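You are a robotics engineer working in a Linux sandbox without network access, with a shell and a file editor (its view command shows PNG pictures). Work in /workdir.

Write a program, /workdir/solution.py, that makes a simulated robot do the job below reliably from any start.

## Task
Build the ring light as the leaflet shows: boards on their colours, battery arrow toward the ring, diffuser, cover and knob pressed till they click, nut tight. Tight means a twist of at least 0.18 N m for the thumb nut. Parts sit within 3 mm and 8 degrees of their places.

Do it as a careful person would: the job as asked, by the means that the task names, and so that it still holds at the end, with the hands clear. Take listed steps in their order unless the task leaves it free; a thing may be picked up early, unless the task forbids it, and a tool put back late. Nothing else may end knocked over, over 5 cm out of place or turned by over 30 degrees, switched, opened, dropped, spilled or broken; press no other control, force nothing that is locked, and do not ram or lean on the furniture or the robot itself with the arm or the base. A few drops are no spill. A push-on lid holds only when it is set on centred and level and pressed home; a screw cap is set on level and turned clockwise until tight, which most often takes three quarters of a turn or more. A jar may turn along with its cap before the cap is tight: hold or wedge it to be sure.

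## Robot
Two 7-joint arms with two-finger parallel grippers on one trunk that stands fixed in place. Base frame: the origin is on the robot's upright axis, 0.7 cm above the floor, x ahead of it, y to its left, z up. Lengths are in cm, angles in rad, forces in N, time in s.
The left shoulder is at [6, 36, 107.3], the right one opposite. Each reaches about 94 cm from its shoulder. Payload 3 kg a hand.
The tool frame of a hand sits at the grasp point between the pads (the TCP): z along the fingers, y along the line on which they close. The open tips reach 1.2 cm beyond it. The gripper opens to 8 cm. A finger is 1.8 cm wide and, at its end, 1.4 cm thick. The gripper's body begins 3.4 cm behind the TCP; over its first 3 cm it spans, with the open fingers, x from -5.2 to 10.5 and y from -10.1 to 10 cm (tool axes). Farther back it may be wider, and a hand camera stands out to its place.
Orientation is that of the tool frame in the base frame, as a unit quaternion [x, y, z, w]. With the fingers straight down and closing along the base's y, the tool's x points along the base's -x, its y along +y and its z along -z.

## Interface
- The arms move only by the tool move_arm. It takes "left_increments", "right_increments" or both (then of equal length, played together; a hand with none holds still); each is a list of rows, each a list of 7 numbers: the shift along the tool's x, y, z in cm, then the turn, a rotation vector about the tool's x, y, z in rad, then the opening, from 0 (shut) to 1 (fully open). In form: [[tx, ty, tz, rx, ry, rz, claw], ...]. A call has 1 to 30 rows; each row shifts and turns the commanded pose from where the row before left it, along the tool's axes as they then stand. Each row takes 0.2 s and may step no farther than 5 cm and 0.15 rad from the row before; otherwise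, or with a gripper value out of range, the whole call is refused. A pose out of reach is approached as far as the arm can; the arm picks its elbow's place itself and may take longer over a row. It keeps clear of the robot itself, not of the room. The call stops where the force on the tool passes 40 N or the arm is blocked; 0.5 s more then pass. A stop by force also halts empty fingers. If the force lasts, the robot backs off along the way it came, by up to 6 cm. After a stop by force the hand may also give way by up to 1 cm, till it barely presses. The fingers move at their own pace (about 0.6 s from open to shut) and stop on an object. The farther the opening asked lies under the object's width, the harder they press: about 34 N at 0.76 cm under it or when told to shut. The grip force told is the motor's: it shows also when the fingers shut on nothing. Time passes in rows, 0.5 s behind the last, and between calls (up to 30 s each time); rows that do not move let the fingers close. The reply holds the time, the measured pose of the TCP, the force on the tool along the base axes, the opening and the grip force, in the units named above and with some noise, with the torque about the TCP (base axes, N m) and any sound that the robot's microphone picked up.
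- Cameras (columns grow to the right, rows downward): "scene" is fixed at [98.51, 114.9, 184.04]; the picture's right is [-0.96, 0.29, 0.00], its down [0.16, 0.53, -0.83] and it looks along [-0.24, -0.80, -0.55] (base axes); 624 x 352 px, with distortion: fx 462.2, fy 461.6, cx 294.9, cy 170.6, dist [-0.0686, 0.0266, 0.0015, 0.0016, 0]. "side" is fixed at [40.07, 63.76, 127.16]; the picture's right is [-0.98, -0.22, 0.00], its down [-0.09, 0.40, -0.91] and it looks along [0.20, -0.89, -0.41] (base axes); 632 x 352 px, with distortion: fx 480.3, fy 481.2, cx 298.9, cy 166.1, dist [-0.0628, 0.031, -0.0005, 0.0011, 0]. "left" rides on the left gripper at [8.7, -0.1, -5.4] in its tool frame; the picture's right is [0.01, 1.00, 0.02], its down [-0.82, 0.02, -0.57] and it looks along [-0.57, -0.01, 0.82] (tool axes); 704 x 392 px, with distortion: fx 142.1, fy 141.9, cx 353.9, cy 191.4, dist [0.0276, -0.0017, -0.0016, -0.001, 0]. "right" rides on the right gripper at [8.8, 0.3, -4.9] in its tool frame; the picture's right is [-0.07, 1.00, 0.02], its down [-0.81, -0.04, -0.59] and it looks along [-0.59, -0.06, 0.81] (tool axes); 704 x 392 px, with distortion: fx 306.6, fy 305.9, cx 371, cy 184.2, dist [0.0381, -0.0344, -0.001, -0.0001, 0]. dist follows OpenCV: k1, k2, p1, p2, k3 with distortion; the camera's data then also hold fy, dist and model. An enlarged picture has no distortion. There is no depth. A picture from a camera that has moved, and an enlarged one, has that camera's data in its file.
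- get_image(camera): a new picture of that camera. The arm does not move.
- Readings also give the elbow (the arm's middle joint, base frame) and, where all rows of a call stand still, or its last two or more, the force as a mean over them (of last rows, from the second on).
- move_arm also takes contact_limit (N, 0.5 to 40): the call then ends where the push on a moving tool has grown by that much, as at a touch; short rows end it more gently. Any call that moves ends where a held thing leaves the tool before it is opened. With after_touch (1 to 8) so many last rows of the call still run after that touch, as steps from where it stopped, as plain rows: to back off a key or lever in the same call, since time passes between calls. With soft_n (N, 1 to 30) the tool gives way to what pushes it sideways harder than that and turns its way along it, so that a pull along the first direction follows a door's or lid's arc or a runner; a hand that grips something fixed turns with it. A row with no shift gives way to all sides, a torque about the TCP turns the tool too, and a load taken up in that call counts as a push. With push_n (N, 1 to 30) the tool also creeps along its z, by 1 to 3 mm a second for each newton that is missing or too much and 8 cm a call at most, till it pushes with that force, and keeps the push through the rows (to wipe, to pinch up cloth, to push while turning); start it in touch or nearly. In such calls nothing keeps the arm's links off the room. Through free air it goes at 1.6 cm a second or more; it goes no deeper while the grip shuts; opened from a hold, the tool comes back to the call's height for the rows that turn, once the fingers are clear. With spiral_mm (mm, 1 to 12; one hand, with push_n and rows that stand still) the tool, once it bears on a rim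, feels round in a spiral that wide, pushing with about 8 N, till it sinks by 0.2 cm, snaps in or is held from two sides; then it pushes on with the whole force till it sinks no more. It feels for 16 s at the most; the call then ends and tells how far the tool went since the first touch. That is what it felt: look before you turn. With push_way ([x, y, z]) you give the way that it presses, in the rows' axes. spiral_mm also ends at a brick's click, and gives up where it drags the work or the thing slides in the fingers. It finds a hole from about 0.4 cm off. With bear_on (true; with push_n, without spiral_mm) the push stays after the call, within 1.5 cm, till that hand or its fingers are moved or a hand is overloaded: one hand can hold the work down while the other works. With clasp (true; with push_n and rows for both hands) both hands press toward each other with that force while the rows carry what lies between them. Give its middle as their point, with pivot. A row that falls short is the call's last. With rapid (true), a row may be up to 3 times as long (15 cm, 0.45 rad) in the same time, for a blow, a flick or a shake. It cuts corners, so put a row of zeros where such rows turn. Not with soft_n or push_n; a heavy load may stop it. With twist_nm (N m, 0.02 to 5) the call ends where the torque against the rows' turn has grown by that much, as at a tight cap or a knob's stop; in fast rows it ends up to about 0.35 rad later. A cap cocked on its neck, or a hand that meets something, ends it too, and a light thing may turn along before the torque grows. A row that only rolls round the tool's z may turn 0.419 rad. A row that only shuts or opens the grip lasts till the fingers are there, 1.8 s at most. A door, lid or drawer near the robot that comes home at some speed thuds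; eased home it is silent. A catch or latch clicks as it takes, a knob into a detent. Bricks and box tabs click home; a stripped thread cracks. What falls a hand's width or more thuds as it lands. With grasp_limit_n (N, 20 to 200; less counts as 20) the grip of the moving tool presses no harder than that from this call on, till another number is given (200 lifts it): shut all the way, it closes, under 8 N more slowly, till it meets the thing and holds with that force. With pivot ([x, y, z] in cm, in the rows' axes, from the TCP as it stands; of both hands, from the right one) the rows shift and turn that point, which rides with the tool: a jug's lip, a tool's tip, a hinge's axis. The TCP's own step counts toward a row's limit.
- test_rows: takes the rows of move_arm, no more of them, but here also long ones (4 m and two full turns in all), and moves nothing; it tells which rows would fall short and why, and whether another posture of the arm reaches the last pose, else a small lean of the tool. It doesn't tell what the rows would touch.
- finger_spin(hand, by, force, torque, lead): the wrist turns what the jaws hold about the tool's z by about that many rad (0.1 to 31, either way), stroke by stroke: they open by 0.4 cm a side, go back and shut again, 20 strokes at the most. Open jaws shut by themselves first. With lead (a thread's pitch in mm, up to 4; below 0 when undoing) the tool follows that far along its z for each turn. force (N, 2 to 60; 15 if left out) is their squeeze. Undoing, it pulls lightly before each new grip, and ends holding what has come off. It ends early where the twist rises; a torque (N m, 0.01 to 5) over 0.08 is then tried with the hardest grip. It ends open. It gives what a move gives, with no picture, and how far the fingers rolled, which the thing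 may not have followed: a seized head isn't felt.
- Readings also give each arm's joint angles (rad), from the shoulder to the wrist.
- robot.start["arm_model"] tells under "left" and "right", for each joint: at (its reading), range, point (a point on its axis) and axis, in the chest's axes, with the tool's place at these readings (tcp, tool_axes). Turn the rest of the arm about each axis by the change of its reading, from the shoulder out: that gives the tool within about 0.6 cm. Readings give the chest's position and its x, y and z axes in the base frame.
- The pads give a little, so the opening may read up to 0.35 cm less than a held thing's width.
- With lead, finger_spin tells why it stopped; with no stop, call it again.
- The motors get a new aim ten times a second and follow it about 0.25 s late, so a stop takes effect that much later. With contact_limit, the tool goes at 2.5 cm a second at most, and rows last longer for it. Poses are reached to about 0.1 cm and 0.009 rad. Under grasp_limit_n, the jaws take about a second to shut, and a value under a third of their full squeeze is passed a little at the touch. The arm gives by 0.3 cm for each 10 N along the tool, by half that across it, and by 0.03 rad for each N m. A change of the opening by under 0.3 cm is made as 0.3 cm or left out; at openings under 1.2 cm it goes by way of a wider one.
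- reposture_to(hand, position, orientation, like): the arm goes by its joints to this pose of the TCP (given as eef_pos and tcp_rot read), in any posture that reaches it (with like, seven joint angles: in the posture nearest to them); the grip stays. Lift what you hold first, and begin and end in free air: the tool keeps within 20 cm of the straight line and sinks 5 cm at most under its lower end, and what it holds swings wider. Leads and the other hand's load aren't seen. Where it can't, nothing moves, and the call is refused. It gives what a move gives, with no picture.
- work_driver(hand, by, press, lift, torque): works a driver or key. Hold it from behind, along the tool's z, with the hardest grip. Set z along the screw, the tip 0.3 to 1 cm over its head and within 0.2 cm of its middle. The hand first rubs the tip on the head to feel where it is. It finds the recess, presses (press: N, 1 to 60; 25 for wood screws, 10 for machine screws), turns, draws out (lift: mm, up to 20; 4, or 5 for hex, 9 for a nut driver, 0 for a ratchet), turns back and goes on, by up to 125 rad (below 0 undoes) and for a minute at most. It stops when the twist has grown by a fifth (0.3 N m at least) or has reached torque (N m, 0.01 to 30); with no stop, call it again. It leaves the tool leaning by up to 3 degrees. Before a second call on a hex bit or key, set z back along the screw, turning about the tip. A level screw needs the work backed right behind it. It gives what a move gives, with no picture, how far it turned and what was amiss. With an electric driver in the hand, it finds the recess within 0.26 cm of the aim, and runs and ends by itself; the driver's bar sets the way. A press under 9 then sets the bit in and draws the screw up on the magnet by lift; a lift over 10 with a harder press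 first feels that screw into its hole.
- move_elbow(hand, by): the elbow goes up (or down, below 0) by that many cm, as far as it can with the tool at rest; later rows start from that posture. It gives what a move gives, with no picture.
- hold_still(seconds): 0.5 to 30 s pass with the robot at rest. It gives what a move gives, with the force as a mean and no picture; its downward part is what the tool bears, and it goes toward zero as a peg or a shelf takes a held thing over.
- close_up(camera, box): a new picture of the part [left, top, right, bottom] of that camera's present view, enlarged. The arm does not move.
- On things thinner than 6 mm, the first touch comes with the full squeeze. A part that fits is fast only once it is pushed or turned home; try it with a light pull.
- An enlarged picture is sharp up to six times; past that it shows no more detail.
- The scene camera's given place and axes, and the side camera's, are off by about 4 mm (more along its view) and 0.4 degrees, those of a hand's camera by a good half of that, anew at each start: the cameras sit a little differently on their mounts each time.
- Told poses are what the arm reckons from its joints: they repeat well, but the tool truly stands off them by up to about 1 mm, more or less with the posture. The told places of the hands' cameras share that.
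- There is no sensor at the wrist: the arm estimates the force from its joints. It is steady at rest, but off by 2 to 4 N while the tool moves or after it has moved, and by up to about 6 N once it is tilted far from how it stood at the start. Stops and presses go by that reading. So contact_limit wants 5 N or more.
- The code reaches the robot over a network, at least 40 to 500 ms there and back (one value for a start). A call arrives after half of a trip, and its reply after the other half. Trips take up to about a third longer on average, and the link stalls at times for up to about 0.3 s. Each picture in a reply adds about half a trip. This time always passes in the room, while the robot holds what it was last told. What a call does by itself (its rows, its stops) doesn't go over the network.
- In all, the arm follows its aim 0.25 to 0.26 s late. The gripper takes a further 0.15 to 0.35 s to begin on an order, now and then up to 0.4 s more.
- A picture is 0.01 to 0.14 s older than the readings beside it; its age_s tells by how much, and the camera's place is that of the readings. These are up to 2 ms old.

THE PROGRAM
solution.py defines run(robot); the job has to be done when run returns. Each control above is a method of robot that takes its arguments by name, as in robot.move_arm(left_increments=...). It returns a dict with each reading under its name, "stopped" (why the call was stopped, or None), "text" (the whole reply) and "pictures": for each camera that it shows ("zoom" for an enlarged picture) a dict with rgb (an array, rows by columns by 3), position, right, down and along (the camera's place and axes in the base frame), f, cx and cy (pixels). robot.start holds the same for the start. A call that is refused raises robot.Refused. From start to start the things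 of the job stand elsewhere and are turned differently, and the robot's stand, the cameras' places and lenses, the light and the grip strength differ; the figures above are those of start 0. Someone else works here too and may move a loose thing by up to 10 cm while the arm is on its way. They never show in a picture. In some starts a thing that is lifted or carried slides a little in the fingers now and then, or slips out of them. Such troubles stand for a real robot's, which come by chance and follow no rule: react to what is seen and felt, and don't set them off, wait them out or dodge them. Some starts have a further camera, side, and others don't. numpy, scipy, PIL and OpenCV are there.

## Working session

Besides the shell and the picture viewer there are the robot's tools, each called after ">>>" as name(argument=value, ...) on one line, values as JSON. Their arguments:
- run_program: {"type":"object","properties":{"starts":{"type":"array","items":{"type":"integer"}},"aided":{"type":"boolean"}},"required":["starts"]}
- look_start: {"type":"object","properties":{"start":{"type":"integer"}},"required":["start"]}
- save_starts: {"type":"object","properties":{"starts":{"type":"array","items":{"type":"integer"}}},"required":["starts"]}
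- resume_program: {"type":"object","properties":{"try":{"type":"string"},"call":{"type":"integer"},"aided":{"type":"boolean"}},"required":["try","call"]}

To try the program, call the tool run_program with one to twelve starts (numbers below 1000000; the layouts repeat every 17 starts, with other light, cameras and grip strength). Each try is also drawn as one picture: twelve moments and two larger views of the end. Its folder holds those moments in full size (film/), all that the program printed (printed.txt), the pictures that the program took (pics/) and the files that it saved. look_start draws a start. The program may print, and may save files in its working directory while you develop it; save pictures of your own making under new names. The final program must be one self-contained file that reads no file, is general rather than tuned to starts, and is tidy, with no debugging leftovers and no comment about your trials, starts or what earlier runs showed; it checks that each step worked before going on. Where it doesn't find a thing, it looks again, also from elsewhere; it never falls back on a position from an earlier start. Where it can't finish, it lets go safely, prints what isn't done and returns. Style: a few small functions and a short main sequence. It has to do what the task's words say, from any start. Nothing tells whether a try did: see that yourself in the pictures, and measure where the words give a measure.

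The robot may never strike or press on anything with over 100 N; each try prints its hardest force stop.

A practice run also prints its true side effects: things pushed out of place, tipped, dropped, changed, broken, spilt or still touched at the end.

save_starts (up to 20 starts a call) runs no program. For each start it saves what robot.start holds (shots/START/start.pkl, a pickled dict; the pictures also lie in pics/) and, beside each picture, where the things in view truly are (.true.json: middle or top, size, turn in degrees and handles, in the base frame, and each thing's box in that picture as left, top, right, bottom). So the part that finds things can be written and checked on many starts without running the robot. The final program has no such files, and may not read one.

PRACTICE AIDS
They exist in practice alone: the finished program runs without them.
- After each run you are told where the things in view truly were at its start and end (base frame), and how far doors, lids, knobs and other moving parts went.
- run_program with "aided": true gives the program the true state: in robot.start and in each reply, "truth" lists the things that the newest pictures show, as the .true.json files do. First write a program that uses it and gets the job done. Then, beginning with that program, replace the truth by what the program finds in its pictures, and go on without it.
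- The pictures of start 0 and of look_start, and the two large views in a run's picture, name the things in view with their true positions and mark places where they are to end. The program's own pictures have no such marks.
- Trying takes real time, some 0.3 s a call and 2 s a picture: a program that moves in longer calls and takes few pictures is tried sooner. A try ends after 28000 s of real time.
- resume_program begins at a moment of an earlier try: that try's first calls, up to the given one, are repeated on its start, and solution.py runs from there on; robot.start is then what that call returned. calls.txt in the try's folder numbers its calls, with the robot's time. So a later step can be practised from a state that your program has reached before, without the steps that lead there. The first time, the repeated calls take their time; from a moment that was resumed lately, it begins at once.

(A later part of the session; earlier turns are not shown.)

```bash
cd /workdir && tools/mk.sh final && cat src/a_shapes.py src/b_view.py
```

```text
1516 solution.py
"""Builds the ring light with the right arm and its hand camera.

Every part is found by its colours, measured by fitting its edges in a close-up, carried to
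its seat on the housing, measured again in the fingers, set in by touch and then checked.
Lengths are in cm and poses are 4x4 matrices in the base frame.
"""
import copy
import itertools
import re
from collections import namedtuple
from contextlib import suppress
from dataclasses import dataclass

import cv2
import numpy as np
from scipy import ndimage
from scipy.optimize import least_squares
from scipy.spatial.transform import Rotation

inv, norm = np.linalg.inv, np.linalg.norm


class Trouble(Exception):
    """A step did not go as planned."""


# ---------------------------------------------------------------- geometry

def frame(x=0.0, y=0.0, z=0.0, yaw=0.0):
    """A level pose, turned by yaw degrees."""
    return motion([x, y, z, 0, 0, np.radians(yaw)])


def rolled(angle):
    """A turn about x, in degrees."""
    return motion([0, 0, 0, np.radians(angle), 0, 0])


def motion(step):
    """The pose (or poses) given by a shift and a rotation vector."""
    step = np.asarray(step, float)
    pose = np.zeros(step.shape[:-1] + (4, 4))
    pose[..., :3, :3] = Rotation.from_rotvec(step[..., 3:]).as_matrix()
    pose[..., :3, 3], pose[..., 3, 3] = step[..., :3], 1
    return pose


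def step_of(pose):
    """The inverse of motion."""
    return np.r_[pose[:3, 3], Rotation.from_matrix(pose[:3, :3]).as_rotvec()]


def apply(pose, points):
    return np.asarray(points, float) @ pose[:3, :3].T + pose[:3, 3]


def sized(pose, scale):
    """The pose of a part that is scale times as large as its shape."""
    return pose @ np.diag([scale, scale, scale, 1])


def rigid(pose):
    return sized(pose, 1 / norm(pose[:3, 0]))


def levelled(pose):
    return frame(*pose[:3, 3], yaw_of(pose))


def raised(pose, height):
    return frame(z=height) @ pose


def distance(pose, other):
    return norm((pose - other)[:3, 3])


def yaw_of(pose):
    return np.degrees(np.arctan2(pose[1, 0], pose[0, 0]))


def tilt_of(pose):
    return np.degrees(np.arccos(np.clip(rigid(pose)[2, 2], -1, 1)))


def roll_of(pose):
    """The quarter turn about its x axis (in degrees) that a pose is nearest to."""
    return 90 * round(np.degrees(np.arctan2(pose[2, 1], pose[2, 2])) / 90)


def wrap(angle, period=360):
    return (angle + period / 2) % period - period / 2


def rect(width, depth, x=0.0, y=0.0):
    return np.array([[-1, -1], [1, -1], [1, 1], [-1, 1]]) * [width / 2, depth / 2] + [x, y]


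def arc(radius, x=0.0, y=0.0, start=0, end=357):
    angle = np.radians(np.linspace(start, end, abs(end - start) // 3 + 1))
    return radius * np.c_[np.cos(angle), np.sin(angle)] + [x, y]


def turned(outline, angle):
    return outline @ frame(yaw=angle)[:2, :2].T


def trace(line, spacing):
    """Evenly spaced points along a line of corners, each with a point just ahead of it."""
    way = np.r_[0, np.cumsum(norm(np.diff(line, axis=0), axis=1))]
    count = 4 * int(np.ceil(way[-1] / spacing / 4))
    at = (np.arange(count) + 0.5) * way[-1] / count
    return np.transpose([np.interp(at + lead, way, axis) for lead in (0, 0.01) for axis in line.T])


# ---------------------------------------------------------------- the kit, at its nominal size

class Shape:
    """A solid made of layers: (outline, height, colour, heights at which it shows an edge)."""
    CELL = 0.025

    def __init__(self, *layers, spacing=0.2):
        corners = np.vstack([layer[0] for layer in layers])
        self.low, self.high = corners.min(0), corners.max(0)
        self.top = max(layer[1] for layer in layers)
        self.radius = norm(corners, axis=1).max()
        self.colour = layers[0][2]
        size = self.cell(self.high)[::-1] + 3
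        self.heights, self.colours = np.zeros(size, np.float32), np.zeros(size, np.uint8)
        edges = []
        for outline, height, colour, levels in layers:
            cv2.fillPoly(self.heights, [self.cell(outline)], height)
            cv2.fillPoly(self.colours, [self.cell(outline)], colour)
            lines = [np.insert([*outline, outline[0]], 2, z, axis=1) for z in levels]
            if len(outline) == 4 and len(levels) == 2:
                lines += list(np.stack(lines, 1)[:4])
            contrast = 0.3 if colour in (BLACK, MAT) else 1
            edges += [np.insert(trace(line, spacing), 6, contrast, axis=1) for line in lines]
        self.heights = cv2.erode(self.heights, np.ones((3, 3)))
        edges = np.vstack(edges or [np.zeros((0, 7))])
        self.points, self.ahead, self.contrast = edges[:, :3], edges[:, 3:6], edges[:, 6]

    def cell(self, xy):
        return np.round((xy - self.low) / self.CELL).astype(np.int32) + 2

    def read(self, grid, xy):
        at = np.clip(self.cell(xy), 0, np.array(grid.shape[::-1]) - 1)
        return grid[at[..., 1], at[..., 0]]

    def grid(self, stride=1):
        """The points of the top side, at every stride-th cell."""
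        heights = self.heights[::stride, ::stride]
        cells = np.dstack(np.indices(heights.shape)[::-1]) * stride - 2
        return np.dstack([cells * self.CELL + self.low, heights])

    def box(self, margin):
        """The corners of a box around it."""
        return list(itertools.product(*zip(self.low - margin, self.high + margin), (0, self.top)))

    def surface(self, stride):
        points = self.grid(stride)
        return points[points[..., 2] > 0]

    def trust(self, pose):
        """How well each edge point shows at a pose: poorly in the shadow at its foot."""
        up = rolled(roll_of(pose))[2, :3]
        return self.contrast * np.where(self.points @ up > min(self.box(0) @ up) + 0.101, 1, 0.3)

    def laid(self, pose, height, turn, roll):
        """Its pose when laid down at a height, turned, and rolled about its x axis from upright."""
        x, y, _ = apply(pose, [0, 0, self.top / 2])
        place = sized(frame(x, y, height, yaw_of(pose) + turn), norm(pose[:3, 0]))
        stance = rolled(roll) @ frame(z=-self.top / 2)
        return place @ raised(stance, -apply(stance, self.box(0))[:, 2].min())

    def joined(self, other, pose, snug):
        """This solid with another one on it. Only a snug one's edges tell where both are."""
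        both, xy = copy.copy(self), apply(inv(pose), self.grid())[..., :2]
        heights = other.read(other.heights, xy)
        both.heights = np.where(heights > 0, heights + np.float32(pose[2, 3]), self.heights)
        both.colours = np.where(heights > 0, other.read(other.colours, xy), self.colours)
        both.top = both.heights.max()
        if snug:
            both.points = np.vstack([self.points, apply(pose, other.points)])
            both.ahead = np.vstack([self.ahead, apply(pose, other.ahead)])
            both.contrast = np.r_[self.contrast, other.trust(pose)]
        return both

    def meets(self, points):
        """Whether any of the points (in its frame) lies in this solid or close over or under it."""
        heights, z = self.read(self.heights, points[:, :2]), points[:, 2]
        return ((heights > 0) & (z > -0.15) & (z < heights + 0.15)).any()

    def hides(self, points, eye):
        """Which of the points lie behind this solid, seen from the eye (all in its frame)."""
        rays = eye - points
        rise = np.where(abs(rays[:, 2]) < 1e-6, 1e-6, rays[:, 2])
        ends = np.sort(np.clip((np.array([[0], [self.top]]) - points[:, 2]) / rise, 0, 1), 0)
        way = ends[0] + (ends[1] - ends[0]) * np.linspace(0.04, 1, 40)[:, None] ** 1.5
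        probe = points + way[..., None] * rays
        z = probe[..., 2]
        return ((z > 0.06) & (z < self.read(self.heights, probe[..., :2]) - 0.01)).any(0)


MAT, BLACK, GREY, YELLOW, BLUE, PINK = range(6)
POCKET, TRAY, SHAFT, FLOOR, HUB = 8.5, 15.3, 21.2, 1.0, 1.4
ARROW = np.array([[-1.17, 0], [-0.45, -0.74], [-0.45, 0.74]])


def housing_shape():
    window = np.vstack([arc(6.4, start=10, end=170), arc(1.78, start=142, end=38)])
    body = np.vstack([arc(10.6, start=14, end=346), [[23.12, -2.5], [23.12, 2.5]]])
    return Shape(
        (body, FLOOR, BLACK, [0.1, FLOOR]),
        (arc(10.3), 1.87, BLACK, [1.87]), (arc(10.08), FLOOR, BLACK, []),
        (arc(6.95), 1.87, BLACK, []), (arc(6.72), FLOOR, BLACK, [1.87]),
        *[(side * window, 0, MAT, [0.1, FLOOR]) for side in (1, -1)],
        (arc(1.78), HUB, BLACK, [HUB]), (rect(1, 1), 2.1, BLACK, []), (arc(0.3), 3.2, GREY, []),
        *[(turned(arc(0.8, POCKET), a), FLOOR, YELLOW if a % 180 else BLUE, [FLOOR])
          for a in range(0, 360, 90)],
        (rect(6.66, 4.22, TRAY), 1.95, BLACK, [1.95]), (rect(6.14, 3.76, TRAY), FLOOR, BLACK, []),
        *[(rect(1.2, 0.8, 13.03, y), FLOOR, YELLOW, [1.02]) for y in (-0.8, 0.8)],
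        (arc(0.9, SHAFT), HUB, GREY, [HUB]), (arc(0.3, SHAFT), 2.4, GREY, []),
        spacing=0.3)


def board_shape(colour):
    plate = np.vstack([arc(9.92, start=-43, end=43), arc(7.08, start=43, end=-43)])
    lamps = [turned(rect(0.5, 0.5, r), side * a)
             for r in (7.8, 9.2) for a in (14, 22, 30, 38) for side in (1, -1)]
    return Shape((plate - [POCKET, 0], 0.3, colour, [0.3]),
                 *[(lamp - [POCKET, 0], 0.3, GREY, [0.35]) for lamp in lamps],
                 (rect(1.37, 1.77), 1.68, GREY, [0.31, 1.68]), spacing=0.26)


def battery_shape():
    label = [ARROW, rect(2.3, 1.46, 1.28), rect(1.4, 1.03, 1.01)]
    return Shape((rect(5.9, 3.5), 2.05, GREY, [0, 2.05]),
                 *[(rect(1.3, 0.88, -2.17, y), 2.05, YELLOW, [2.11]) for y in (-0.79, 0.79)],
                 *[(mark, 2.05, GREY, [2.11]) for mark in label], spacing=0.15)


def cradle_shape():
    return Shape((rect(9.16, 2.78), 0.78, PINK, [0, 0.78]), (rect(1.06, 1.06), 0, PINK, [0.8]),
                 *[(rect(0.3, 2.5, x), 3.7, BLACK, []) for x in (-3.9, 3.9)],
                 *[(rect(0.56, 2.76, x), 3.96, PINK, [0.8, 3.96]) for x in (-4.29, 4.29)],
                 spacing=0.12)


def cap_shape(radius, height, colour):
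    return Shape((arc(radius), height - 0.1, colour, [0.05, height - 0.1]),
                 (arc(radius - 0.1), height, colour, [height]), spacing=0.08)


def mark_shape(outline, height, mark, level=-0.01):
    """A part of which only the mark that tells its faces apart shows: a print, or its mouth."""
    return Shape((outline, height, GREY, []), (mark, height, GREY, [level]), spacing=0.05)


HOUSING = housing_shape()
BOARDS = {colour: board_shape(colour) for colour in (YELLOW, BLUE)}
DIFFUSER = Shape((arc(10.6), 2.08, GREY, []), (arc(10.47), 2.2, GREY, [2.2]),
                 (arc(6.51), 2.08, GREY, [2.2]), (arc(6.4), 0, MAT, []))
BATTERY = battery_shape()
COVER = Shape((rect(7.17, 4.77), 2.48, BLACK, [0, 2.48]), spacing=0.12)
CRADLE = cradle_shape()
NUT = cap_shape(1.3, 1.5, YELLOW)
KNOB = cap_shape(1.1, 1.6, GREY)
MARKS = {BATTERY: mark_shape(rect(5.9, 3.5), 2.05, ARROW, 2.11),
         COVER: mark_shape(rect(7.17, 4.77), 2.48, rect(6.76, 4.36)),
         NUT: mark_shape(arc(1.3), 1.5, arc(0.33)), KNOB: mark_shape(arc(1.1), 1.6, arc(0.33))}
LEAFLET = Shape((rect(2.5, 40.3, 1.25), 0.2, GREY, []), (rect(0, 38), 0.2, GREY, [0.25]))
EASEL = Shape(*[(rect(0.5, 43, x + 0.25), 1.4 * x + 0.7, GREY, []) for x in np.arange(0, 19, 0.4)])
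PALM = Shape((rect(5.2, 20), 4, GREY, []))
FINGER = Shape((np.array([[-0.1, 1.3], [1.55, 1.3], [1.55, -0.6], [2.8, -2.4], [2.8, -4],
                          [1.0, -4], [0.8, -0.8], [-0.1, -0.8]]), 2.0, BLACK, []))


# ---------------------------------------------------------------- measuring by edges

Fit = namedtuple("Fit", "pose quality matches")
Match = namedtuple("Match", "view points normals targets weights")


class View:
    """An undistorted picture with its camera's pose, and the solids that stand in its way.

    The edges of the solids in the foreground are blanked out.
    """

    def __init__(self, picture, mount, blockers=(), foreground=()):
        self.pose = camera_pose(picture) @ mount
        self.focal = picture["f"]
        self.centre = np.array([picture["cx"], picture["cy"]]) - 0.5
        self.blockers = list(blockers)
        self.rgb = cv2.GaussianBlur(np.float32(picture["rgb"]), (0, 0), 1.1)
        self.size = np.array(self.rgb.shape[1::-1])
        light = np.sqrt(cv2.blur(self.rgb.mean(2), (7, 7)) + 10)[..., None]
        gx, gy = (cv2.Sobel(self.rgb, -1, *order) / 8 / light for order in ((1, 0), (0, 1)))
        self.tensor = np.dstack([(gx * gx).sum(2), (gx * gy).sum(2), (gy * gy).sum(2)])
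        self.clear = np.ones(self.rgb.shape[:2], bool)
        for solid, place in foreground:
            self.clear &= ~self.silhouette(solid, place)
        self.tensor[~self.clear] = 0
        self.edges = [edge_strength(self.tensor, np.cos(a), np.sin(a))
                      for a in np.float32(np.arange(12) * np.pi / 12)]

    def project(self, points):
        local = apply(inv(self.pose), points)
        return self.centre + self.focal * local[..., :2] / np.maximum(local[..., 2:], 0.1)

    def silhouette(self, solid, place):
        """The pixels that a near solid covers, and a margin around them."""
        rays = (np.dstack(np.indices(self.size[::-1])[::-1])[2::4, 2::4] - self.centre) / self.focal
        camera, covered = inv(place) @ self.pose, False
        ways = np.insert(rays, 2, 1, axis=2) @ camera[:3, :3].T
        ways /= np.minimum(ways[..., 2:], -1e-3)
        for height in np.arange(0.01, solid.top, 0.1):
            points = camera[:3, 3] + ways * (height - camera[2, 3])
            covered |= solid.read(solid.heights, points[..., :2]) > height
        return cv2.resize(cv2.dilate(np.uint8(covered), np.ones((5, 5))), self.size) > 0

    def shown(self, shape, pose):
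        """The numbers of the shape's edge points that are in sight."""
        points = apply(pose, shape.points)
        pixels = self.project(points)
        seen = ((pixels > 3) & (pixels < self.size - 4)).all(-1)
        seen[seen] = self.clear[tuple(pixels[seen].astype(int).T[::-1])]
        for solid, place in self.blockers + [(shape, pose)]:
            back = inv(place)
            seen[seen] = ~solid.hides(apply(back, points[seen]), apply(back, self.pose[:3, 3]))
        return np.flatnonzero(seen)

    def outline(self, shape, poses, chosen):
        """Pixels and unit normals of the chosen edge points, at each of the poses."""
        axes, origin = np.swapaxes(poses[:, :3, :3], 1, 2), poses[:, None, :3, 3]
        pixels = self.project(shape.points[chosen] @ axes + origin)
        along = self.project(shape.ahead[chosen] @ axes + origin) - pixels
        return pixels, along[..., ::-1] * [1, -1] / (norm(along, axis=-1, keepdims=True) + 1e-9)

    def cover(self, shape, poses, chosen, reach):
        """How well the chosen points find edges within reach pixels, at each of the poses."""
        spread = np.ones((2 * int(reach / 2) + 1,) * 2)
        maps = np.array([cv2.blur(cv2.dilate(m, spread), spread.shape) for m in self.edges])
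        pixels, normals = self.outline(shape, poses, chosen)
        u, v = np.moveaxis(np.clip(np.round(pixels).astype(int), 0, self.size - 1), -1, 0)
        kind = np.round(np.arctan2(normals[..., 1], normals[..., 0]) * 12 / np.pi).astype(int)
        return maps[kind % 12, v, u] @ np.sqrt(shape.trust(poses[0])[chosen])

    def nearest_edges(self, pixels, normals, reach):
        """Distance, merit and strength of the best edge along each normal."""
        offsets, rows = np.arange(-14, 15), np.arange(len(pixels))
        tensor = sample(self.tensor, pixels[:, None] + offsets[:, None] * normals[:, None])
        profile = edge_strength(tensor, normals[:, :1], normals[:, 1:])
        before, here, after = profile[:, :-2], profile[:, 1:-1], profile[:, 2:]
        bend = np.maximum(2 * here - before - after, 1e-6)
        shifts = offsets[1:-1] + np.clip((after - before) / (2 * bend), -0.5, 0.5)
        merit = here * (here > before) * (here >= after) * np.exp(-(shifts.T / reach).T ** 2 / 2)
        return [values[rows, merit.argmax(1)] for values in (shifts, merit, here)]


def camera_pose(picture):
    pose = np.eye(4)
    axes = np.column_stack([picture[name] for name in ("right", "down", "along")])
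    pose[:3, :3], pose[:3, 3] = Rotation.from_matrix(axes).as_matrix(), picture["position"]
    return pose


def sample(image, pixels):
    return cv2.remap(image, np.float32(pixels), None, cv2.INTER_LINEAR)


def edge_strength(tensor, nx, ny):
    """How clearly (0 to 1) an edge runs across the direction nx, ny."""
    xx, xy, yy = np.moveaxis(tensor, -1, 0)
    across = np.maximum(nx * nx * xx + 2 * nx * ny * xy + ny * ny * yy, 0)
    contrast = np.maximum(np.sqrt(across) - np.sqrt(abs(xx + yy - across)) - 0.08, 0)
    return contrast / (contrast + 0.5)


def in_sight(views, shape, pose):
    sights = [(view, view.shown(shape, pose)) for view in views]
    return [(view, chosen) for view, chosen in sights if len(chosen) > 10]


def search(views, shape, placed, span):
    """The step within span at which the shape's edges best cover those of the pictures."""
    random, free = np.random.default_rng(0), np.count_nonzero(span)
    best, limit, travel = np.zeros((1, 6)), span, np.inf
    while free and travel > 4:
        steps = np.resize(best, (100 * free ** 2, 6))
        steps = np.vstack([best, steps + span * random.uniform(-1, 1, steps.shape)])
        steps = np.clip(steps, -limit, limit)
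        scores, travel = np.zeros(len(steps)), 0
        for view, chosen in in_sight(views, shape, placed(best[0])):
            chosen = random.permutation(chosen)[:160]
            pixels = view.outline(shape, placed(best[0] + np.eye(7, 6) * span), chosen)[0]
            travel = norm(pixels - pixels[-1], axis=2).mean(1).max()
            scores += view.cover(shape, placed(steps), chosen, travel * free / 14)
        best, span = steps[np.argsort(-scores)[:4 * free]], span * (0.2 + 0.07 * free)
    return best[0]


def fit(views, shape, pose, axes, span, slack=0.0):
    """Fits the shape's edges to the pictures.

    It may shift along and turn about the axes by span and, in the last fine steps, by slack.
    """
    def placed(steps):
        return axes @ motion(steps) @ inv(axes) @ pose

    step = search(views, shape, placed, np.array(span, float))
    prior = np.diag(1 / (np.maximum(span, slack) + 1e-6) ** 2)
    sights = in_sight(views, shape, placed(step))
    for width in (2.5, 2, 1.5, 1.2, 1, 1, 1):
        poses = placed(step + 1e-4 * np.eye(7, 6))
        stiffness, pull, matches, found, sought = prior, -prior @ step, [], 0, 1e-6
        for view, chosen in sights:
            points, trust = shape.points[chosen], shape.trust(pose)[chosen]
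            pixels, normals = view.outline(shape, poses, chosen)
            slopes = ((pixels[:-1] - pixels[-1]) * normals[-1]).sum(2) / 1e-4
            pixels, normals = pixels[-1], normals[-1]
            depth = norm(apply(poses[-1], points) - view.pose[:3, 3], axis=1)
            blur = np.hypot(0.9, 0.022 * view.focal / depth)
            shift, merit, strength = view.nearest_edges(pixels, normals, width * blur)
            weights = trust * merit * strength / blur ** 2
            stiffness = stiffness + slopes * weights @ slopes.T
            pull = pull + slopes * weights @ shift
            found, sought = found + trust @ np.minimum(merit / 0.4, 1), sought + trust.sum()
            matches.append(Match(view, points, normals, pixels + shift[:, None] * normals, weights))
        step = step + np.linalg.solve(stiffness, pull)
    return Fit(placed(step), found / sought, matches)


def adjust(matches, pose):
    """The pose and size of a thing that lies at a known height, and the change of the camera's
    mount, that make the matches of several views agree."""
    def result(x):
        place = sized(pose @ frame(*x[:2], yaw=x[2]), 1 + x[3])
        return place, motion(x[4:] * np.repeat([0.3, 0.005], 3))

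    def misses(x):
        place, mount = result(x)
        parts = [3 * x[4:]]
        for view, points, normals, targets, weights in matches:
            pixels = view.project(apply(view.pose @ inv(view.pose @ mount) @ place, points))
            parts.append(((pixels - targets) * normals).sum(1) * np.sqrt(weights))
        return np.concatenate(parts)

    return result(least_squares(misses, np.zeros(10)).x)


# ---------------------------------------------------------------- finding by colour

CORNER, EXTENT, CELL = np.array([35.0, -85.0]), np.array([80.0, 125.0]), 0.25
CHART = CORNER + CELL * np.dstack(np.indices((EXTENT / CELL).astype(int)))


def charted(chart, points):
    """What a chart holds at the points."""
    return ndimage.map_coordinates(chart, ((points[..., :2] - CORNER) / CELL).T, order=0).T


def overhead(view, height):
    """The picture laid flat at a height: redness, blueness and brightness as logarithms.

    Places outside the picture, and in its lower part where the fingers are, are masked.
    """
    pixels = view.project(np.insert(CHART, 2, height, axis=2))
    limit = np.minimum(view.size - 2, view.centre + view.focal * np.array([9, 0.28]))
    unseen = ((pixels < 1) | (pixels > limit)).any(2)
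    red, green, blue = np.moveaxis(np.log(sample(view.rgb, pixels) + 4), 2, 0)
    return np.ma.array([red - green, blue - green, np.maximum(red, green)], mask=[unseen] * 3)


def usual_tint(views, height, where=True):
    """The median redness, blueness and brightness of some places."""
    return np.median(np.hstack([shades.data[:, where & ~shades.mask[0]]
                                for shades in (overhead(view, height) for view in views)]), 1)


def likeness(views, height, colour, tint):
    """How much (0 to 1) each place shows the colour, given the mat's tint."""
    maps = []
    for view in views:
        shades = overhead(view, height)
        mat = (np.hypot(shades[0] - tint[0], shades[1] - tint[1]) < 0.09).filled(False)
        ground = np.median(shades.data[:, mat], 1) if mat.sum() > 200 else tint
        red, blue, light = shades - ground[:, None, None]
        lit = np.clip((light + 1.1) / 0.4, 0, 1)
        maps.append(np.clip({MAT: (0.12 - np.hypot(red, blue)) / 0.05 * lit,
                             BLACK: (-light - 0.4) / 0.5,
                             GREY: np.minimum((red + blue - 0.07) / 0.12,
                                              (0.17 - abs(red - 0.12)) / 0.07).clip(0, 1) * lit,
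                             YELLOW: (-blue - 0.15) / 0.3,
                             BLUE: (blue - red - 0.2) / 0.3,
                             PINK: np.minimum((red - 0.25) / 0.15, blue / 0.15)}[colour], 0, 1))
    return np.float32(np.ma.mean(np.ma.array(maps), 0).filled(0))


def work_level(views):
    """The height at which the pictures, laid flat, agree best."""
    def agreement(height):
        details = []
        for shades in (overhead(view, height) for view in views):
            inner = cv2.erode(np.uint8(~shades.mask[2]), np.ones((17, 17)))
            fine, coarse = (cv2.GaussianBlur(shades.data[2], (0, 0), s) for s in (1, 3))
            details.append(inner * np.tanh(8 * (fine - coarse)))
        return sum((a * b).sum() for a, b in itertools.combinations(details, 2))

    return max(views[0].pose[2, 3] - np.arange(28, 56, 0.7), key=agreement)


def candidates(chart, shape, scale, turns, count):
    """(score, x, y, yaw) of the places where a chart of likeness best shows the shape."""
    reach = int((shape.radius * scale + 1.5) / CELL)
    offsets = (np.dstack(np.indices((2 * reach + 1,) * 2)) - reach) * CELL / scale
    scores = []
    for turn in turns:
        inside = np.float32(shape.read(shape.colours, turned(offsets, -turn)) == shape.colour)
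        around = cv2.dilate(inside, cv2.getStructuringElement(cv2.MORPH_ELLIPSE, (11, 11))) - inside
        scores.append(cv2.filter2D(chart, -1, inside / inside.sum() - around / around.sum()))
    best, turn = np.max(scores, 0), np.argmax(scores, 0)
    peaks = np.argwhere((best == ndimage.maximum_filter(best, 13)) & (best > 0.12))
    found = [(best[i, j], *CHART[i, j], turns[turn[i, j]]) for i, j in peaks]
    return sorted(found, reverse=True)[:count]
```

```bash
cd /workdir && cat src/d_parts.py src/e_find.py
```

```text
# ---------------------------------------------------------------- what is known of the work place

# A way to hold a part: the pose of the fingertips in its frame, its width there, and how poor a
# hold it is. One of MAKESHIFT or more serves only to bring the part to a better place.
Hold = namedtuple("Hold", "tips width cost")
ROUND, MAKESHIFT = 15, 5


@dataclass(eq=False)
class Part:
    name: str
    shape: Shape
    seats: list = ()     # its places in the housing's frame
    holds: list = ()
    axles: list = ()     # holds along its x axis, by which to roll it upright
    period: int = 360    # the turn after which it looks the same
    entry: float = 1.0   # how far above its seat it can first meet the housing
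    rest: float = 0.1    # how far above its seat it may stand once it is set in
    fasten: object = None
    pose: np.ndarray = None

    def leeway(self, shift, rise, tilt, turn, tipped=False):
        """A span for fitting it; an upright round part has no turn to find."""
        return [shift, shift, rise, tilt, tilt, turn if tipped or self.period > ROUND else 0]


class Bench:
    """The working arm, the things in front of it, and what it holds."""

    def __init__(self, robot, parts):
        self.arm, self.mount = Arm(robot, "right"), np.eye(4)
        self.housing, self.easel, self.loose = Part("housing", HOUSING), Part("easel", EASEL), parts
        self.built = {}  # the seat of each part that is in
        self.level, self.scale, self.counter = 0.0, 1.0, np.inf
        self.mat, self.tint = np.ones(CHART.shape[:2], bool), None
        self.held = self.taken_from = None
        self.grip = self.seen_grip = None  # the held part's pose in the hand: true, and as it looks

    def attach(self, part, number):
        """Counts the part to the housing, in its seat of this number."""
        self.loose.remove(part)
        self.built[part] = part.seats.pop(number)
        self.reshape()

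    def detach(self, part):
        """Counts the part as loose again."""
        self.loose.insert(0, part)
        part.seats.append(self.built.pop(part))
        part.pose = self.housing.pose @ part.seats[-1]
        self.reshape()

    def reshape(self):
        shape = HOUSING
        for part, seat in self.built.items():
            shape = shape.joined(part.shape, seat, part.shape in (DIFFUSER, COVER))
        self.housing.shape = shape

    def solids(self, but=None):
        if self.held:
            self.held.pose = self.arm.pose @ self.grip
        return [(part.shape, part.pose) for part in [self.housing, self.easel, *self.loose]
                if part is not but and part.pose is not None]

    def look(self, points, part=None):
        """A view of the points, in which everything but the part may be in the way."""
        blockers = hand_solids(self.arm.pose, self.arm.width) + (self.solids(part) if part else [])
        load = [(self.held.shape, self.held.pose)] if self.held not in (None, part) else []
        return View(self.arm.picture(points), self.mount, blockers, load)


class Relief:
    """The height of all that stands on and beside the bench, widened by a margin."""
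    CELL = 0.1

    def __init__(self, bench, margin, but=None):
        floor = min(bench.level, but.pose[2, 3]) if but and but.pose is not None else bench.level
        self.heights = np.full((EXTENT / self.CELL).astype(int), floor, np.float32)
        self.heights[:, self.cell(np.array([0, bench.counter]))[1] + 1:] += 30
        for shape, pose in bench.solids(but):
            points = apply(pose, shape.surface(3))
            np.maximum.at(self.heights, self.cell(points), np.float32(points[:, 2]))
        width = 2 * round(margin / self.CELL) + 1
        brush = cv2.getStructuringElement(cv2.MORPH_ELLIPSE, (width, width))
        self.heights = cv2.dilate(self.heights, brush)

    def cell(self, points):
        at = np.clip((points[..., :2] - CORNER) / self.CELL, 0, np.array(self.heights.shape) - 1)
        return at[..., 0].astype(int), at[..., 1].astype(int)

    def height(self, points):
        return self.heights[self.cell(points)]

    def gap(self, pose, points):
        points = apply(pose, points)
        return (points[:, 2] - self.height(points)).min()


def travel(bench, goal):
    """Goes to a goal on a low way that keeps the hand and its load clear of everything."""
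    arm, relief, stride = bench.arm, Relief(bench, 1.0, bench.held), 1.5 if bench.held else 4
    cloud = np.vstack([hand_points(arm.width), hand_points(arm.opening)])
    if bench.held:
        top = bench.held.shape.surface(16)
        cloud = np.vstack([cloud, apply(bench.grip, top), apply(bench.grip, top * [1, 1, 0])])

    def route(radius):
        ways = [(pose[:3, 3] - arm.shoulder)[:2] for pose in (arm.aim, goal)]
        inward = [frame(*way * min(0, radius / norm(way) - 1)) for way in ways]
        path = np.array(arm.path([inward[0] @ arm.aim, inward[1] @ goal, goal], 0.8 * stride))
        lowest = path[:, 2, 3] + max(2, 0.7 * stride) - [relief.gap(pose, cloud) for pose in path]
        apart = abs(np.subtract(*np.indices((len(path),) * 2)))
        lowest = (lowest - 0.8 * np.maximum(apart - 1, 0)).max(1)
        path[:, 2, 3] = lowest if bench.held else np.maximum(lowest, path[:, 2, 3])
        return len(path) + 3 * path[:, 2, 3].max() + 50 * max(71, *map(arm.stretch, path)), path

    path = min(map(route, (99, 74, 66, 58)), key=lambda option: option[0])[1]
    for leg in (path[:1], path[1:], [goal]):
        if not np.allclose(arm.aim, leg[-1]):
            arm.reach(*leg, stride=stride)


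# ---------------------------------------------------------------- finding and measuring the things

SURE = 0.5
STANDS = (0, -18, 12)
SLIDES = np.outer([0, 0.1, 0.3, 0.9], [1, 0.3, 1, 0, 0.3, 0])


def survey(bench, stand):
    """Wide pictures of the whole work place, from stations turned about the shoulder by stand."""
    arm, views = bench.arm, []
    arm.opening = OPEN
    for bearing, pitch in ((-12, 14), (28, 14), (32, 0), (10, 0), (-14, 0)):
        station = hand(60 - 0.3 * pitch, 0, 5, 0, pitch)
        travel(bench, frame(*arm.shoulder, stand + bearing) @ station)
        views.append(bench.look(apply(arm.pose @ arm.camera, [[-0.8, -0.6, 1], [0.8, 0.3, 1]])))
    return views


def look_from(bench, part, pose, yaw, pitch=0, aside=0):
    """A view of the part at this pose, with the hand turned and, as near as it can, leaning so."""
    arm, relief = bench.arm, Relief(bench, 1.0)
    corners = apply(pose, part.shape.box(2))
    away = 15 + 0.38 * norm(corners[0] - corners[-1])
    arm.opening = OPEN
    for lean in sorted(range(-45, 61, 3), key=lambda lean: abs(lean - pitch)):
        tool = hand(0, 0, 0, yaw, lean)
        target = apply(tool @ arm.camera, [aside, -0.14 * away, away])
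        tool = frame(*corners.mean(0) - target) @ tool
        if arm.strain(tool) < np.inf and relief.gap(tool, hand_points(OPEN)) > 1:
            travel(bench, tool)
            return [bench.look(corners, part)]
    return []


def best_fit(views, shape, poses, span):
    fits = [fit(views, shape, pose, levelled(pose), span) for pose in poses]
    return max(fits, key=lambda found: found.quality, default=Fit(None, 0, []))


def sightings(bench, views, part, lifts=(0,)):
    """Poses at which the views show the part's colour and outline, the likeliest first."""
    shape, found, poses = part.shape, [], []
    face = np.median(shape.heights[shape.colours == shape.colour]) * bench.scale
    heights = (0.2 * face, face) if shape is COVER else (face,)
    claimed = Relief(bench, 0).height(CHART) > bench.level + 9
    claimed |= norm(CHART - bench.arm.shoulder[:2], axis=2) > 98
    for other, pose in bench.solids(part):
        places = apply(inv(pose), np.insert(CHART, 2, pose[2, 3], axis=2))[..., :2]
        claimed |= other.read(other.colours, places) == shape.colour
    support = ndimage.maximum_filter(Relief(bench, 0, bench.easel).height(CHART), 15) - bench.level
    for lift in lifts:
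        chart = np.min([likeness(views, bench.level + lift + height, shape.colour, bench.tint)
                        for height in heights], 0)
        chart[ndimage.binary_dilation(claimed, iterations=2)] = 0
        chart[~bench.mat | (support < lift - 0.8)] *= 0.55
        found += [(score, x, y, bench.level + lift, yaw) for score, x, y, yaw in
                  candidates(chart, shape, bench.scale, range(0, part.period, 5), 4)]
    for _, *place in sorted(found, reverse=True):
        if all(norm(pose[:2, 3] - place[:2]) > 2 for pose in poses):
            poses.append(sized(frame(*place), bench.scale))
    return poses


def glimpse(views, part, guess):
    """The part's best fit near a guess, in wide views."""
    return best_fit(views, part.shape, [guess], part.leeway(1, 0.4, 0, 0.15))


def take_stock(bench, views):
    """Notes where the loose parts lie, as far as wide views tell."""
    for part in bench.loose:
        if part.pose is None or glimpse(views, part, part.pose).quality < SURE:
            fits = (glimpse(views, part, guess) for guess in sightings(bench, views, part))
            likely = (found.pose for found in fits if found.quality > 0.8 * SURE)
            part.pose = next(likely, part.pose)


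def recognise(views, part, guess, ground):
    """The part's best fit: as guessed or, if clearly better, turned, aslant or tipped over."""
    def lying(height, turns, rolls):
        return [shape.laid(guess, height, turn, roll) for turn in turns for roll in rolls]

    def better(found, starts, leeway, lead=0.06):
        if not 0.15 < found.quality < 0.91 - lead:
            return found
        other = best_fit(views, shape, starts, part.leeway(*leeway, roll_of(starts[0])))
        return other if other.quality > found.quality + lead else found

    shape, roll = part.shape, roll_of(guess)
    foot = apply(guess, shape.box(0))[:, 2].min()
    ends = lying(foot, (0, 180) if shape is BATTERY else [0], [roll])
    found = best_fit(views, shape, ends, part.leeway(1, 0.4, 0, 0.15, roll))
    if not part.holds:
        swung = [found.pose @ frame(yaw=turn) for turn in range(-60, 61, 15)]
        return better(found, swung, (0, 0, 0, 0.2), 0.03)
    found = better(found, lying(foot, range(0, part.period, 30), [0]), (1.8, 0.4, 0, 0.3))
    found = better(found, [found.pose, guess, *ends[1:]], (1.2, 1.2, 0.4, 0.25))
    if part.axles and ground is not None:
        tipped = lying(ground, range(0, 360, 30), (90, 180, 270) if shape is BATTERY else [90])
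        found = better(found, tipped, (1.8, 0.4, 0, 0.3), 0.15)
    for _ in range(2 if tilt_of(found.pose) > 8 else 0):
        found = better(found, [found.pose], (1, 1, 0.4, 0.25))
    return found


def right_way_round(views, shape, pose):
    """Of the poses that give the same outline, the one that agrees best with the part's mark."""
    def evidence(pose):
        found = best_fit(views, MARKS[shape], [pose], [0.05, 0.05, 0, 0, 0, 0])
        return (found.quality - distance(found.pose, pose) - SURE) * len(found.matches)

    faces = pose, pose @ raised(rolled(180), shape.top)
    return max((face @ frame(yaw=turn) for face in faces for turn in (0, 180)), key=evidence)


def examine(bench, part, guess):
    """Measures the part from two sides; tells if it is there."""
    shape, relief = part.shape, Relief(bench, 0, part)
    views = [view for turn in (-40, 45)
             for view in look_from(bench, part, guess, bench.arm.bearing(guess) + turn)]
    points = apply(guess, shape.points)
    ground = np.median(relief.height(points)) if charted(bench.mat, points).any() else None
    pose, quality, _ = recognise(views, part, guess, ground)
    points = apply(pose, shape.points)
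    sunk = np.mean(relief.height(points) > points[:, 2] + 0.4)
    needed = (1.4 if tilt_of(pose) > 135 else 1.15) * SURE  # a blank underside is easily mistaken
    if quality < needed or (sunk > 0.25 and part is not bench.housing):
        return False
    if shape in MARKS:
        for turn in (-90, 90) if roll_of(pose) % 180 else ():
            views += look_from(bench, part, pose, yaw_of(pose) + turn, -12)
        pose = right_way_round(views, shape, pose)
    flat = shape.laid(pose, bench.level, 0, roll_of(pose))
    part.pose = flat if abs(apply(flat - pose, shape.box(0))).max() < 0.35 else pose
    return True


def locate(bench, part):
    """Measures the part where it was last; failing that, looks for it from several stands."""
    if part.pose is not None and examine(bench, part, part.pose):
        return
    for stand in STANDS:
        views = survey(bench, stand)
        take_stock(bench, views)
        guesses = sightings(bench, views, part, (0, 1.1, 2.2, 3.3))
        guesses[1:] = sorted(guesses[1:], key=lambda guess: -glimpse(views, part, guess).quality)
        if any(examine(bench, part, guess) for guess in guesses[:4]):
            return
    raise Trouble(f"the {part.name} is not to be seen")


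def least_shift(view, shape, pose, axes, spans):
    """The fit within the first span, or within a later and wider one if that is clearly better."""
    best = Fit(pose, 0, [])
    for span in spans:
        found = fit([view], shape, pose, axes, span)
        best = found if found.quality > best.quality + 0.15 else best
    return best


def track(bench, part, views, spot=None):
    """Adds a close view of the part (or of a spot on it) to the views, and refines its pose."""
    axes = levelled(part.pose if spot is None else part.pose @ spot)
    around = apply(part.pose, part.shape.box(1.2) if spot is None else 1.05 * part.shape.points)
    if spot is not None:
        around = around[norm(around - axes[:3, 3], axis=1) < 12 * bench.scale]
    views.append(bench.look(around, part))
    spans = np.outer([0.1, 0.4, 1.2], part.leeway(1, 0, 0, 0.07))
    found = least_shift(views[-1], part.shape, part.pose, axes, spans)
    if found.quality < 1.3 * SURE and not bench.held:  # from so near, a slightly wrong height shows
        found = best_fit(views[-1:], part.shape, [found.pose], part.leeway(0.5, 0.3, 0, 0.03))
    if found.quality < (0.55 if bench.held else 0.9) * SURE:
        raise Trouble(f"the {part.name} is no longer where it was")
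    part.pose = fit(views, part.shape, found.pose, axes, spans[0]).pose


def check_grip(bench):
    """Makes sure that the part is still held, and measures how far it has slid."""
    arm, part = bench.arm, bench.held
    before = arm.pose @ bench.seen_grip
    view = bench.look(apply(before, part.shape.box(1.5)), part)
    found = least_shift(view, part.shape, before, arm.pose, SLIDES)
    if found.quality < SURE or arm.width < 0.4:
        raise Trouble(f"the {part.name} has slipped")
    slide = inv(arm.pose) @ found.pose @ inv(bench.seen_grip)
    bench.grip, bench.seen_grip = slide @ bench.grip, slide @ bench.seen_grip


def find_housing(bench, views):
    """Finds the bench's level, and the housing and its size, in wide views."""
    bench.level = work_level(views) - 0.6
    bench.tint = usual_tint(views, bench.level)
    guesses = [sized(guess, scale) for guess in sightings(bench, views, bench.housing)[:2]
               for scale in np.arange(0.9, 1.11, 0.025)]
    found = best_fit(views, HOUSING, guesses, bench.housing.leeway(1.2, 1, 0, 0.08))
    if found.quality < 0.7 * SURE:
        raise Trouble("the housing is not to be seen")
    bench.housing.pose = found.pose


def find_surroundings(bench, views):
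    """Finds the mat, the leaflet that leans at its back and the counter on its left."""
    radius = norm(CHART - bench.housing.pose[:2, 3], axis=2)
    bench.tint = usual_tint(views, bench.level, abs(abs(radius - POCKET) - 4.5) < 1)
    green, paper = (likeness(views, bench.level, colour, bench.tint) for colour in (MAT, GREY))
    patches = ndimage.label(ndimage.binary_opening(green > 0.6, iterations=2))[0]
    bare = patches == np.bincount(patches[patches > 0]).argmax()
    corners = cv2.boxPoints(cv2.minAreaRect(cv2.findNonZero(np.uint8(bare))))
    bench.mat = cv2.fillPoly(np.uint8(bare), [np.int32(corners)], 1) > 0
    bench.counter = CHART[bare][:, 1].max() + 3.5
    border = paper * ~bare * np.roll(bare, 10, axis=0)
    feet = [frame(x, y, bench.level, yaw) @ frame(y=aside)
            for _, x, y, yaw in candidates(border, LEAFLET, 1, range(-30, 31), 1)
            for aside in np.arange(-14, 14, CELL)]
    feet.sort(key=lambda foot: -charted(paper, apply(foot, LEAFLET.surface(10))).sum())
    bench.easel.pose = best_fit(views, LEAFLET, feet[:1], [1, 0, 0, 0, 0, 0.03]).pose


def feel_level(bench):
    """Touches the mat inside the ring with the shut fingers, to learn its exact height."""
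    arm, housing = bench.arm, bench.housing
    tools = [rigid(housing.pose @ frame(0, y)) @ hand(0, 0, TIP + 2, yaw)
             for y in (-4.1, 4.1) for yaw in (90, 270)]
    arm.opening = 0
    travel(bench, min(tools, key=lambda tool: arm.strain(tool) + arm.stretch(tool)))
    arm.touch_down(6)
    bench.level = housing.pose[2, 3] = arm.pose[2, 3] - TIP
    arm.ease()
    arm.shift([0, 0, 4.5], stride=1)


def calibrate(bench):
    """Looks at the housing from all round to learn its size and how the camera truly sits."""
    housing = bench.housing
    views = [view for stand in ((0, 0, 14), (0, 0, -14), (-80, 12, 0), (90, 12, 8), (180, 42, 0))
             for view in look_from(bench, housing, housing.pose, *stand)]
    for reach in (1, 0.2, 0.1):
        span, slack = housing.leeway(reach, reach, 0, reach / 25), housing.leeway(1, 1, 0.02, 0.04)
        fits = [fit([view], HOUSING, housing.pose, rigid(housing.pose), span, slack)
                for view in views]
        if sum(found.quality > SURE for found in fits) < 3:
            raise Trouble("the housing is no longer where it was")
        housing.pose, change = adjust(sum((found.matches for found in fits), []), housing.pose)
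        bench.mount = bench.mount @ change
        for view in views:
            view.pose = view.pose @ change
    bench.level, bench.scale = housing.pose[2, 3], norm(housing.pose[:3, 0])
    return views


def read_pockets(bench, views):
    """Gives the boards of each colour the two pockets whose dots show it."""
    pockets = [frame(yaw=turn) @ frame(POCKET, 0, FLOOR) for turn in range(0, 360, 90)]
    for colour, shape in BOARDS.items():
        chart = likeness(views, bench.level + FLOOR, colour, bench.tint)
        pockets.sort(key=lambda pocket: chart[
            norm(CHART - (bench.housing.pose @ pocket)[:2, 3], axis=2) < 0.6].mean())
        free = pockets[2:]
        for part in bench.loose:
            if part.shape is shape:
                part.seats = free


def set_up(bench):
    for stand in STANDS:
        with suppress(Trouble):
            bench.mount = np.eye(4)
            views = survey(bench, stand)
            find_housing(bench, views)
            find_surroundings(bench, views)
            feel_level(bench)
            read_pockets(bench, calibrate(bench))
            for view in views:
                view.pose = view.pose @ bench.mount
            take_stock(bench, views)
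            return
    raise Trouble("the housing is not to be seen")
```

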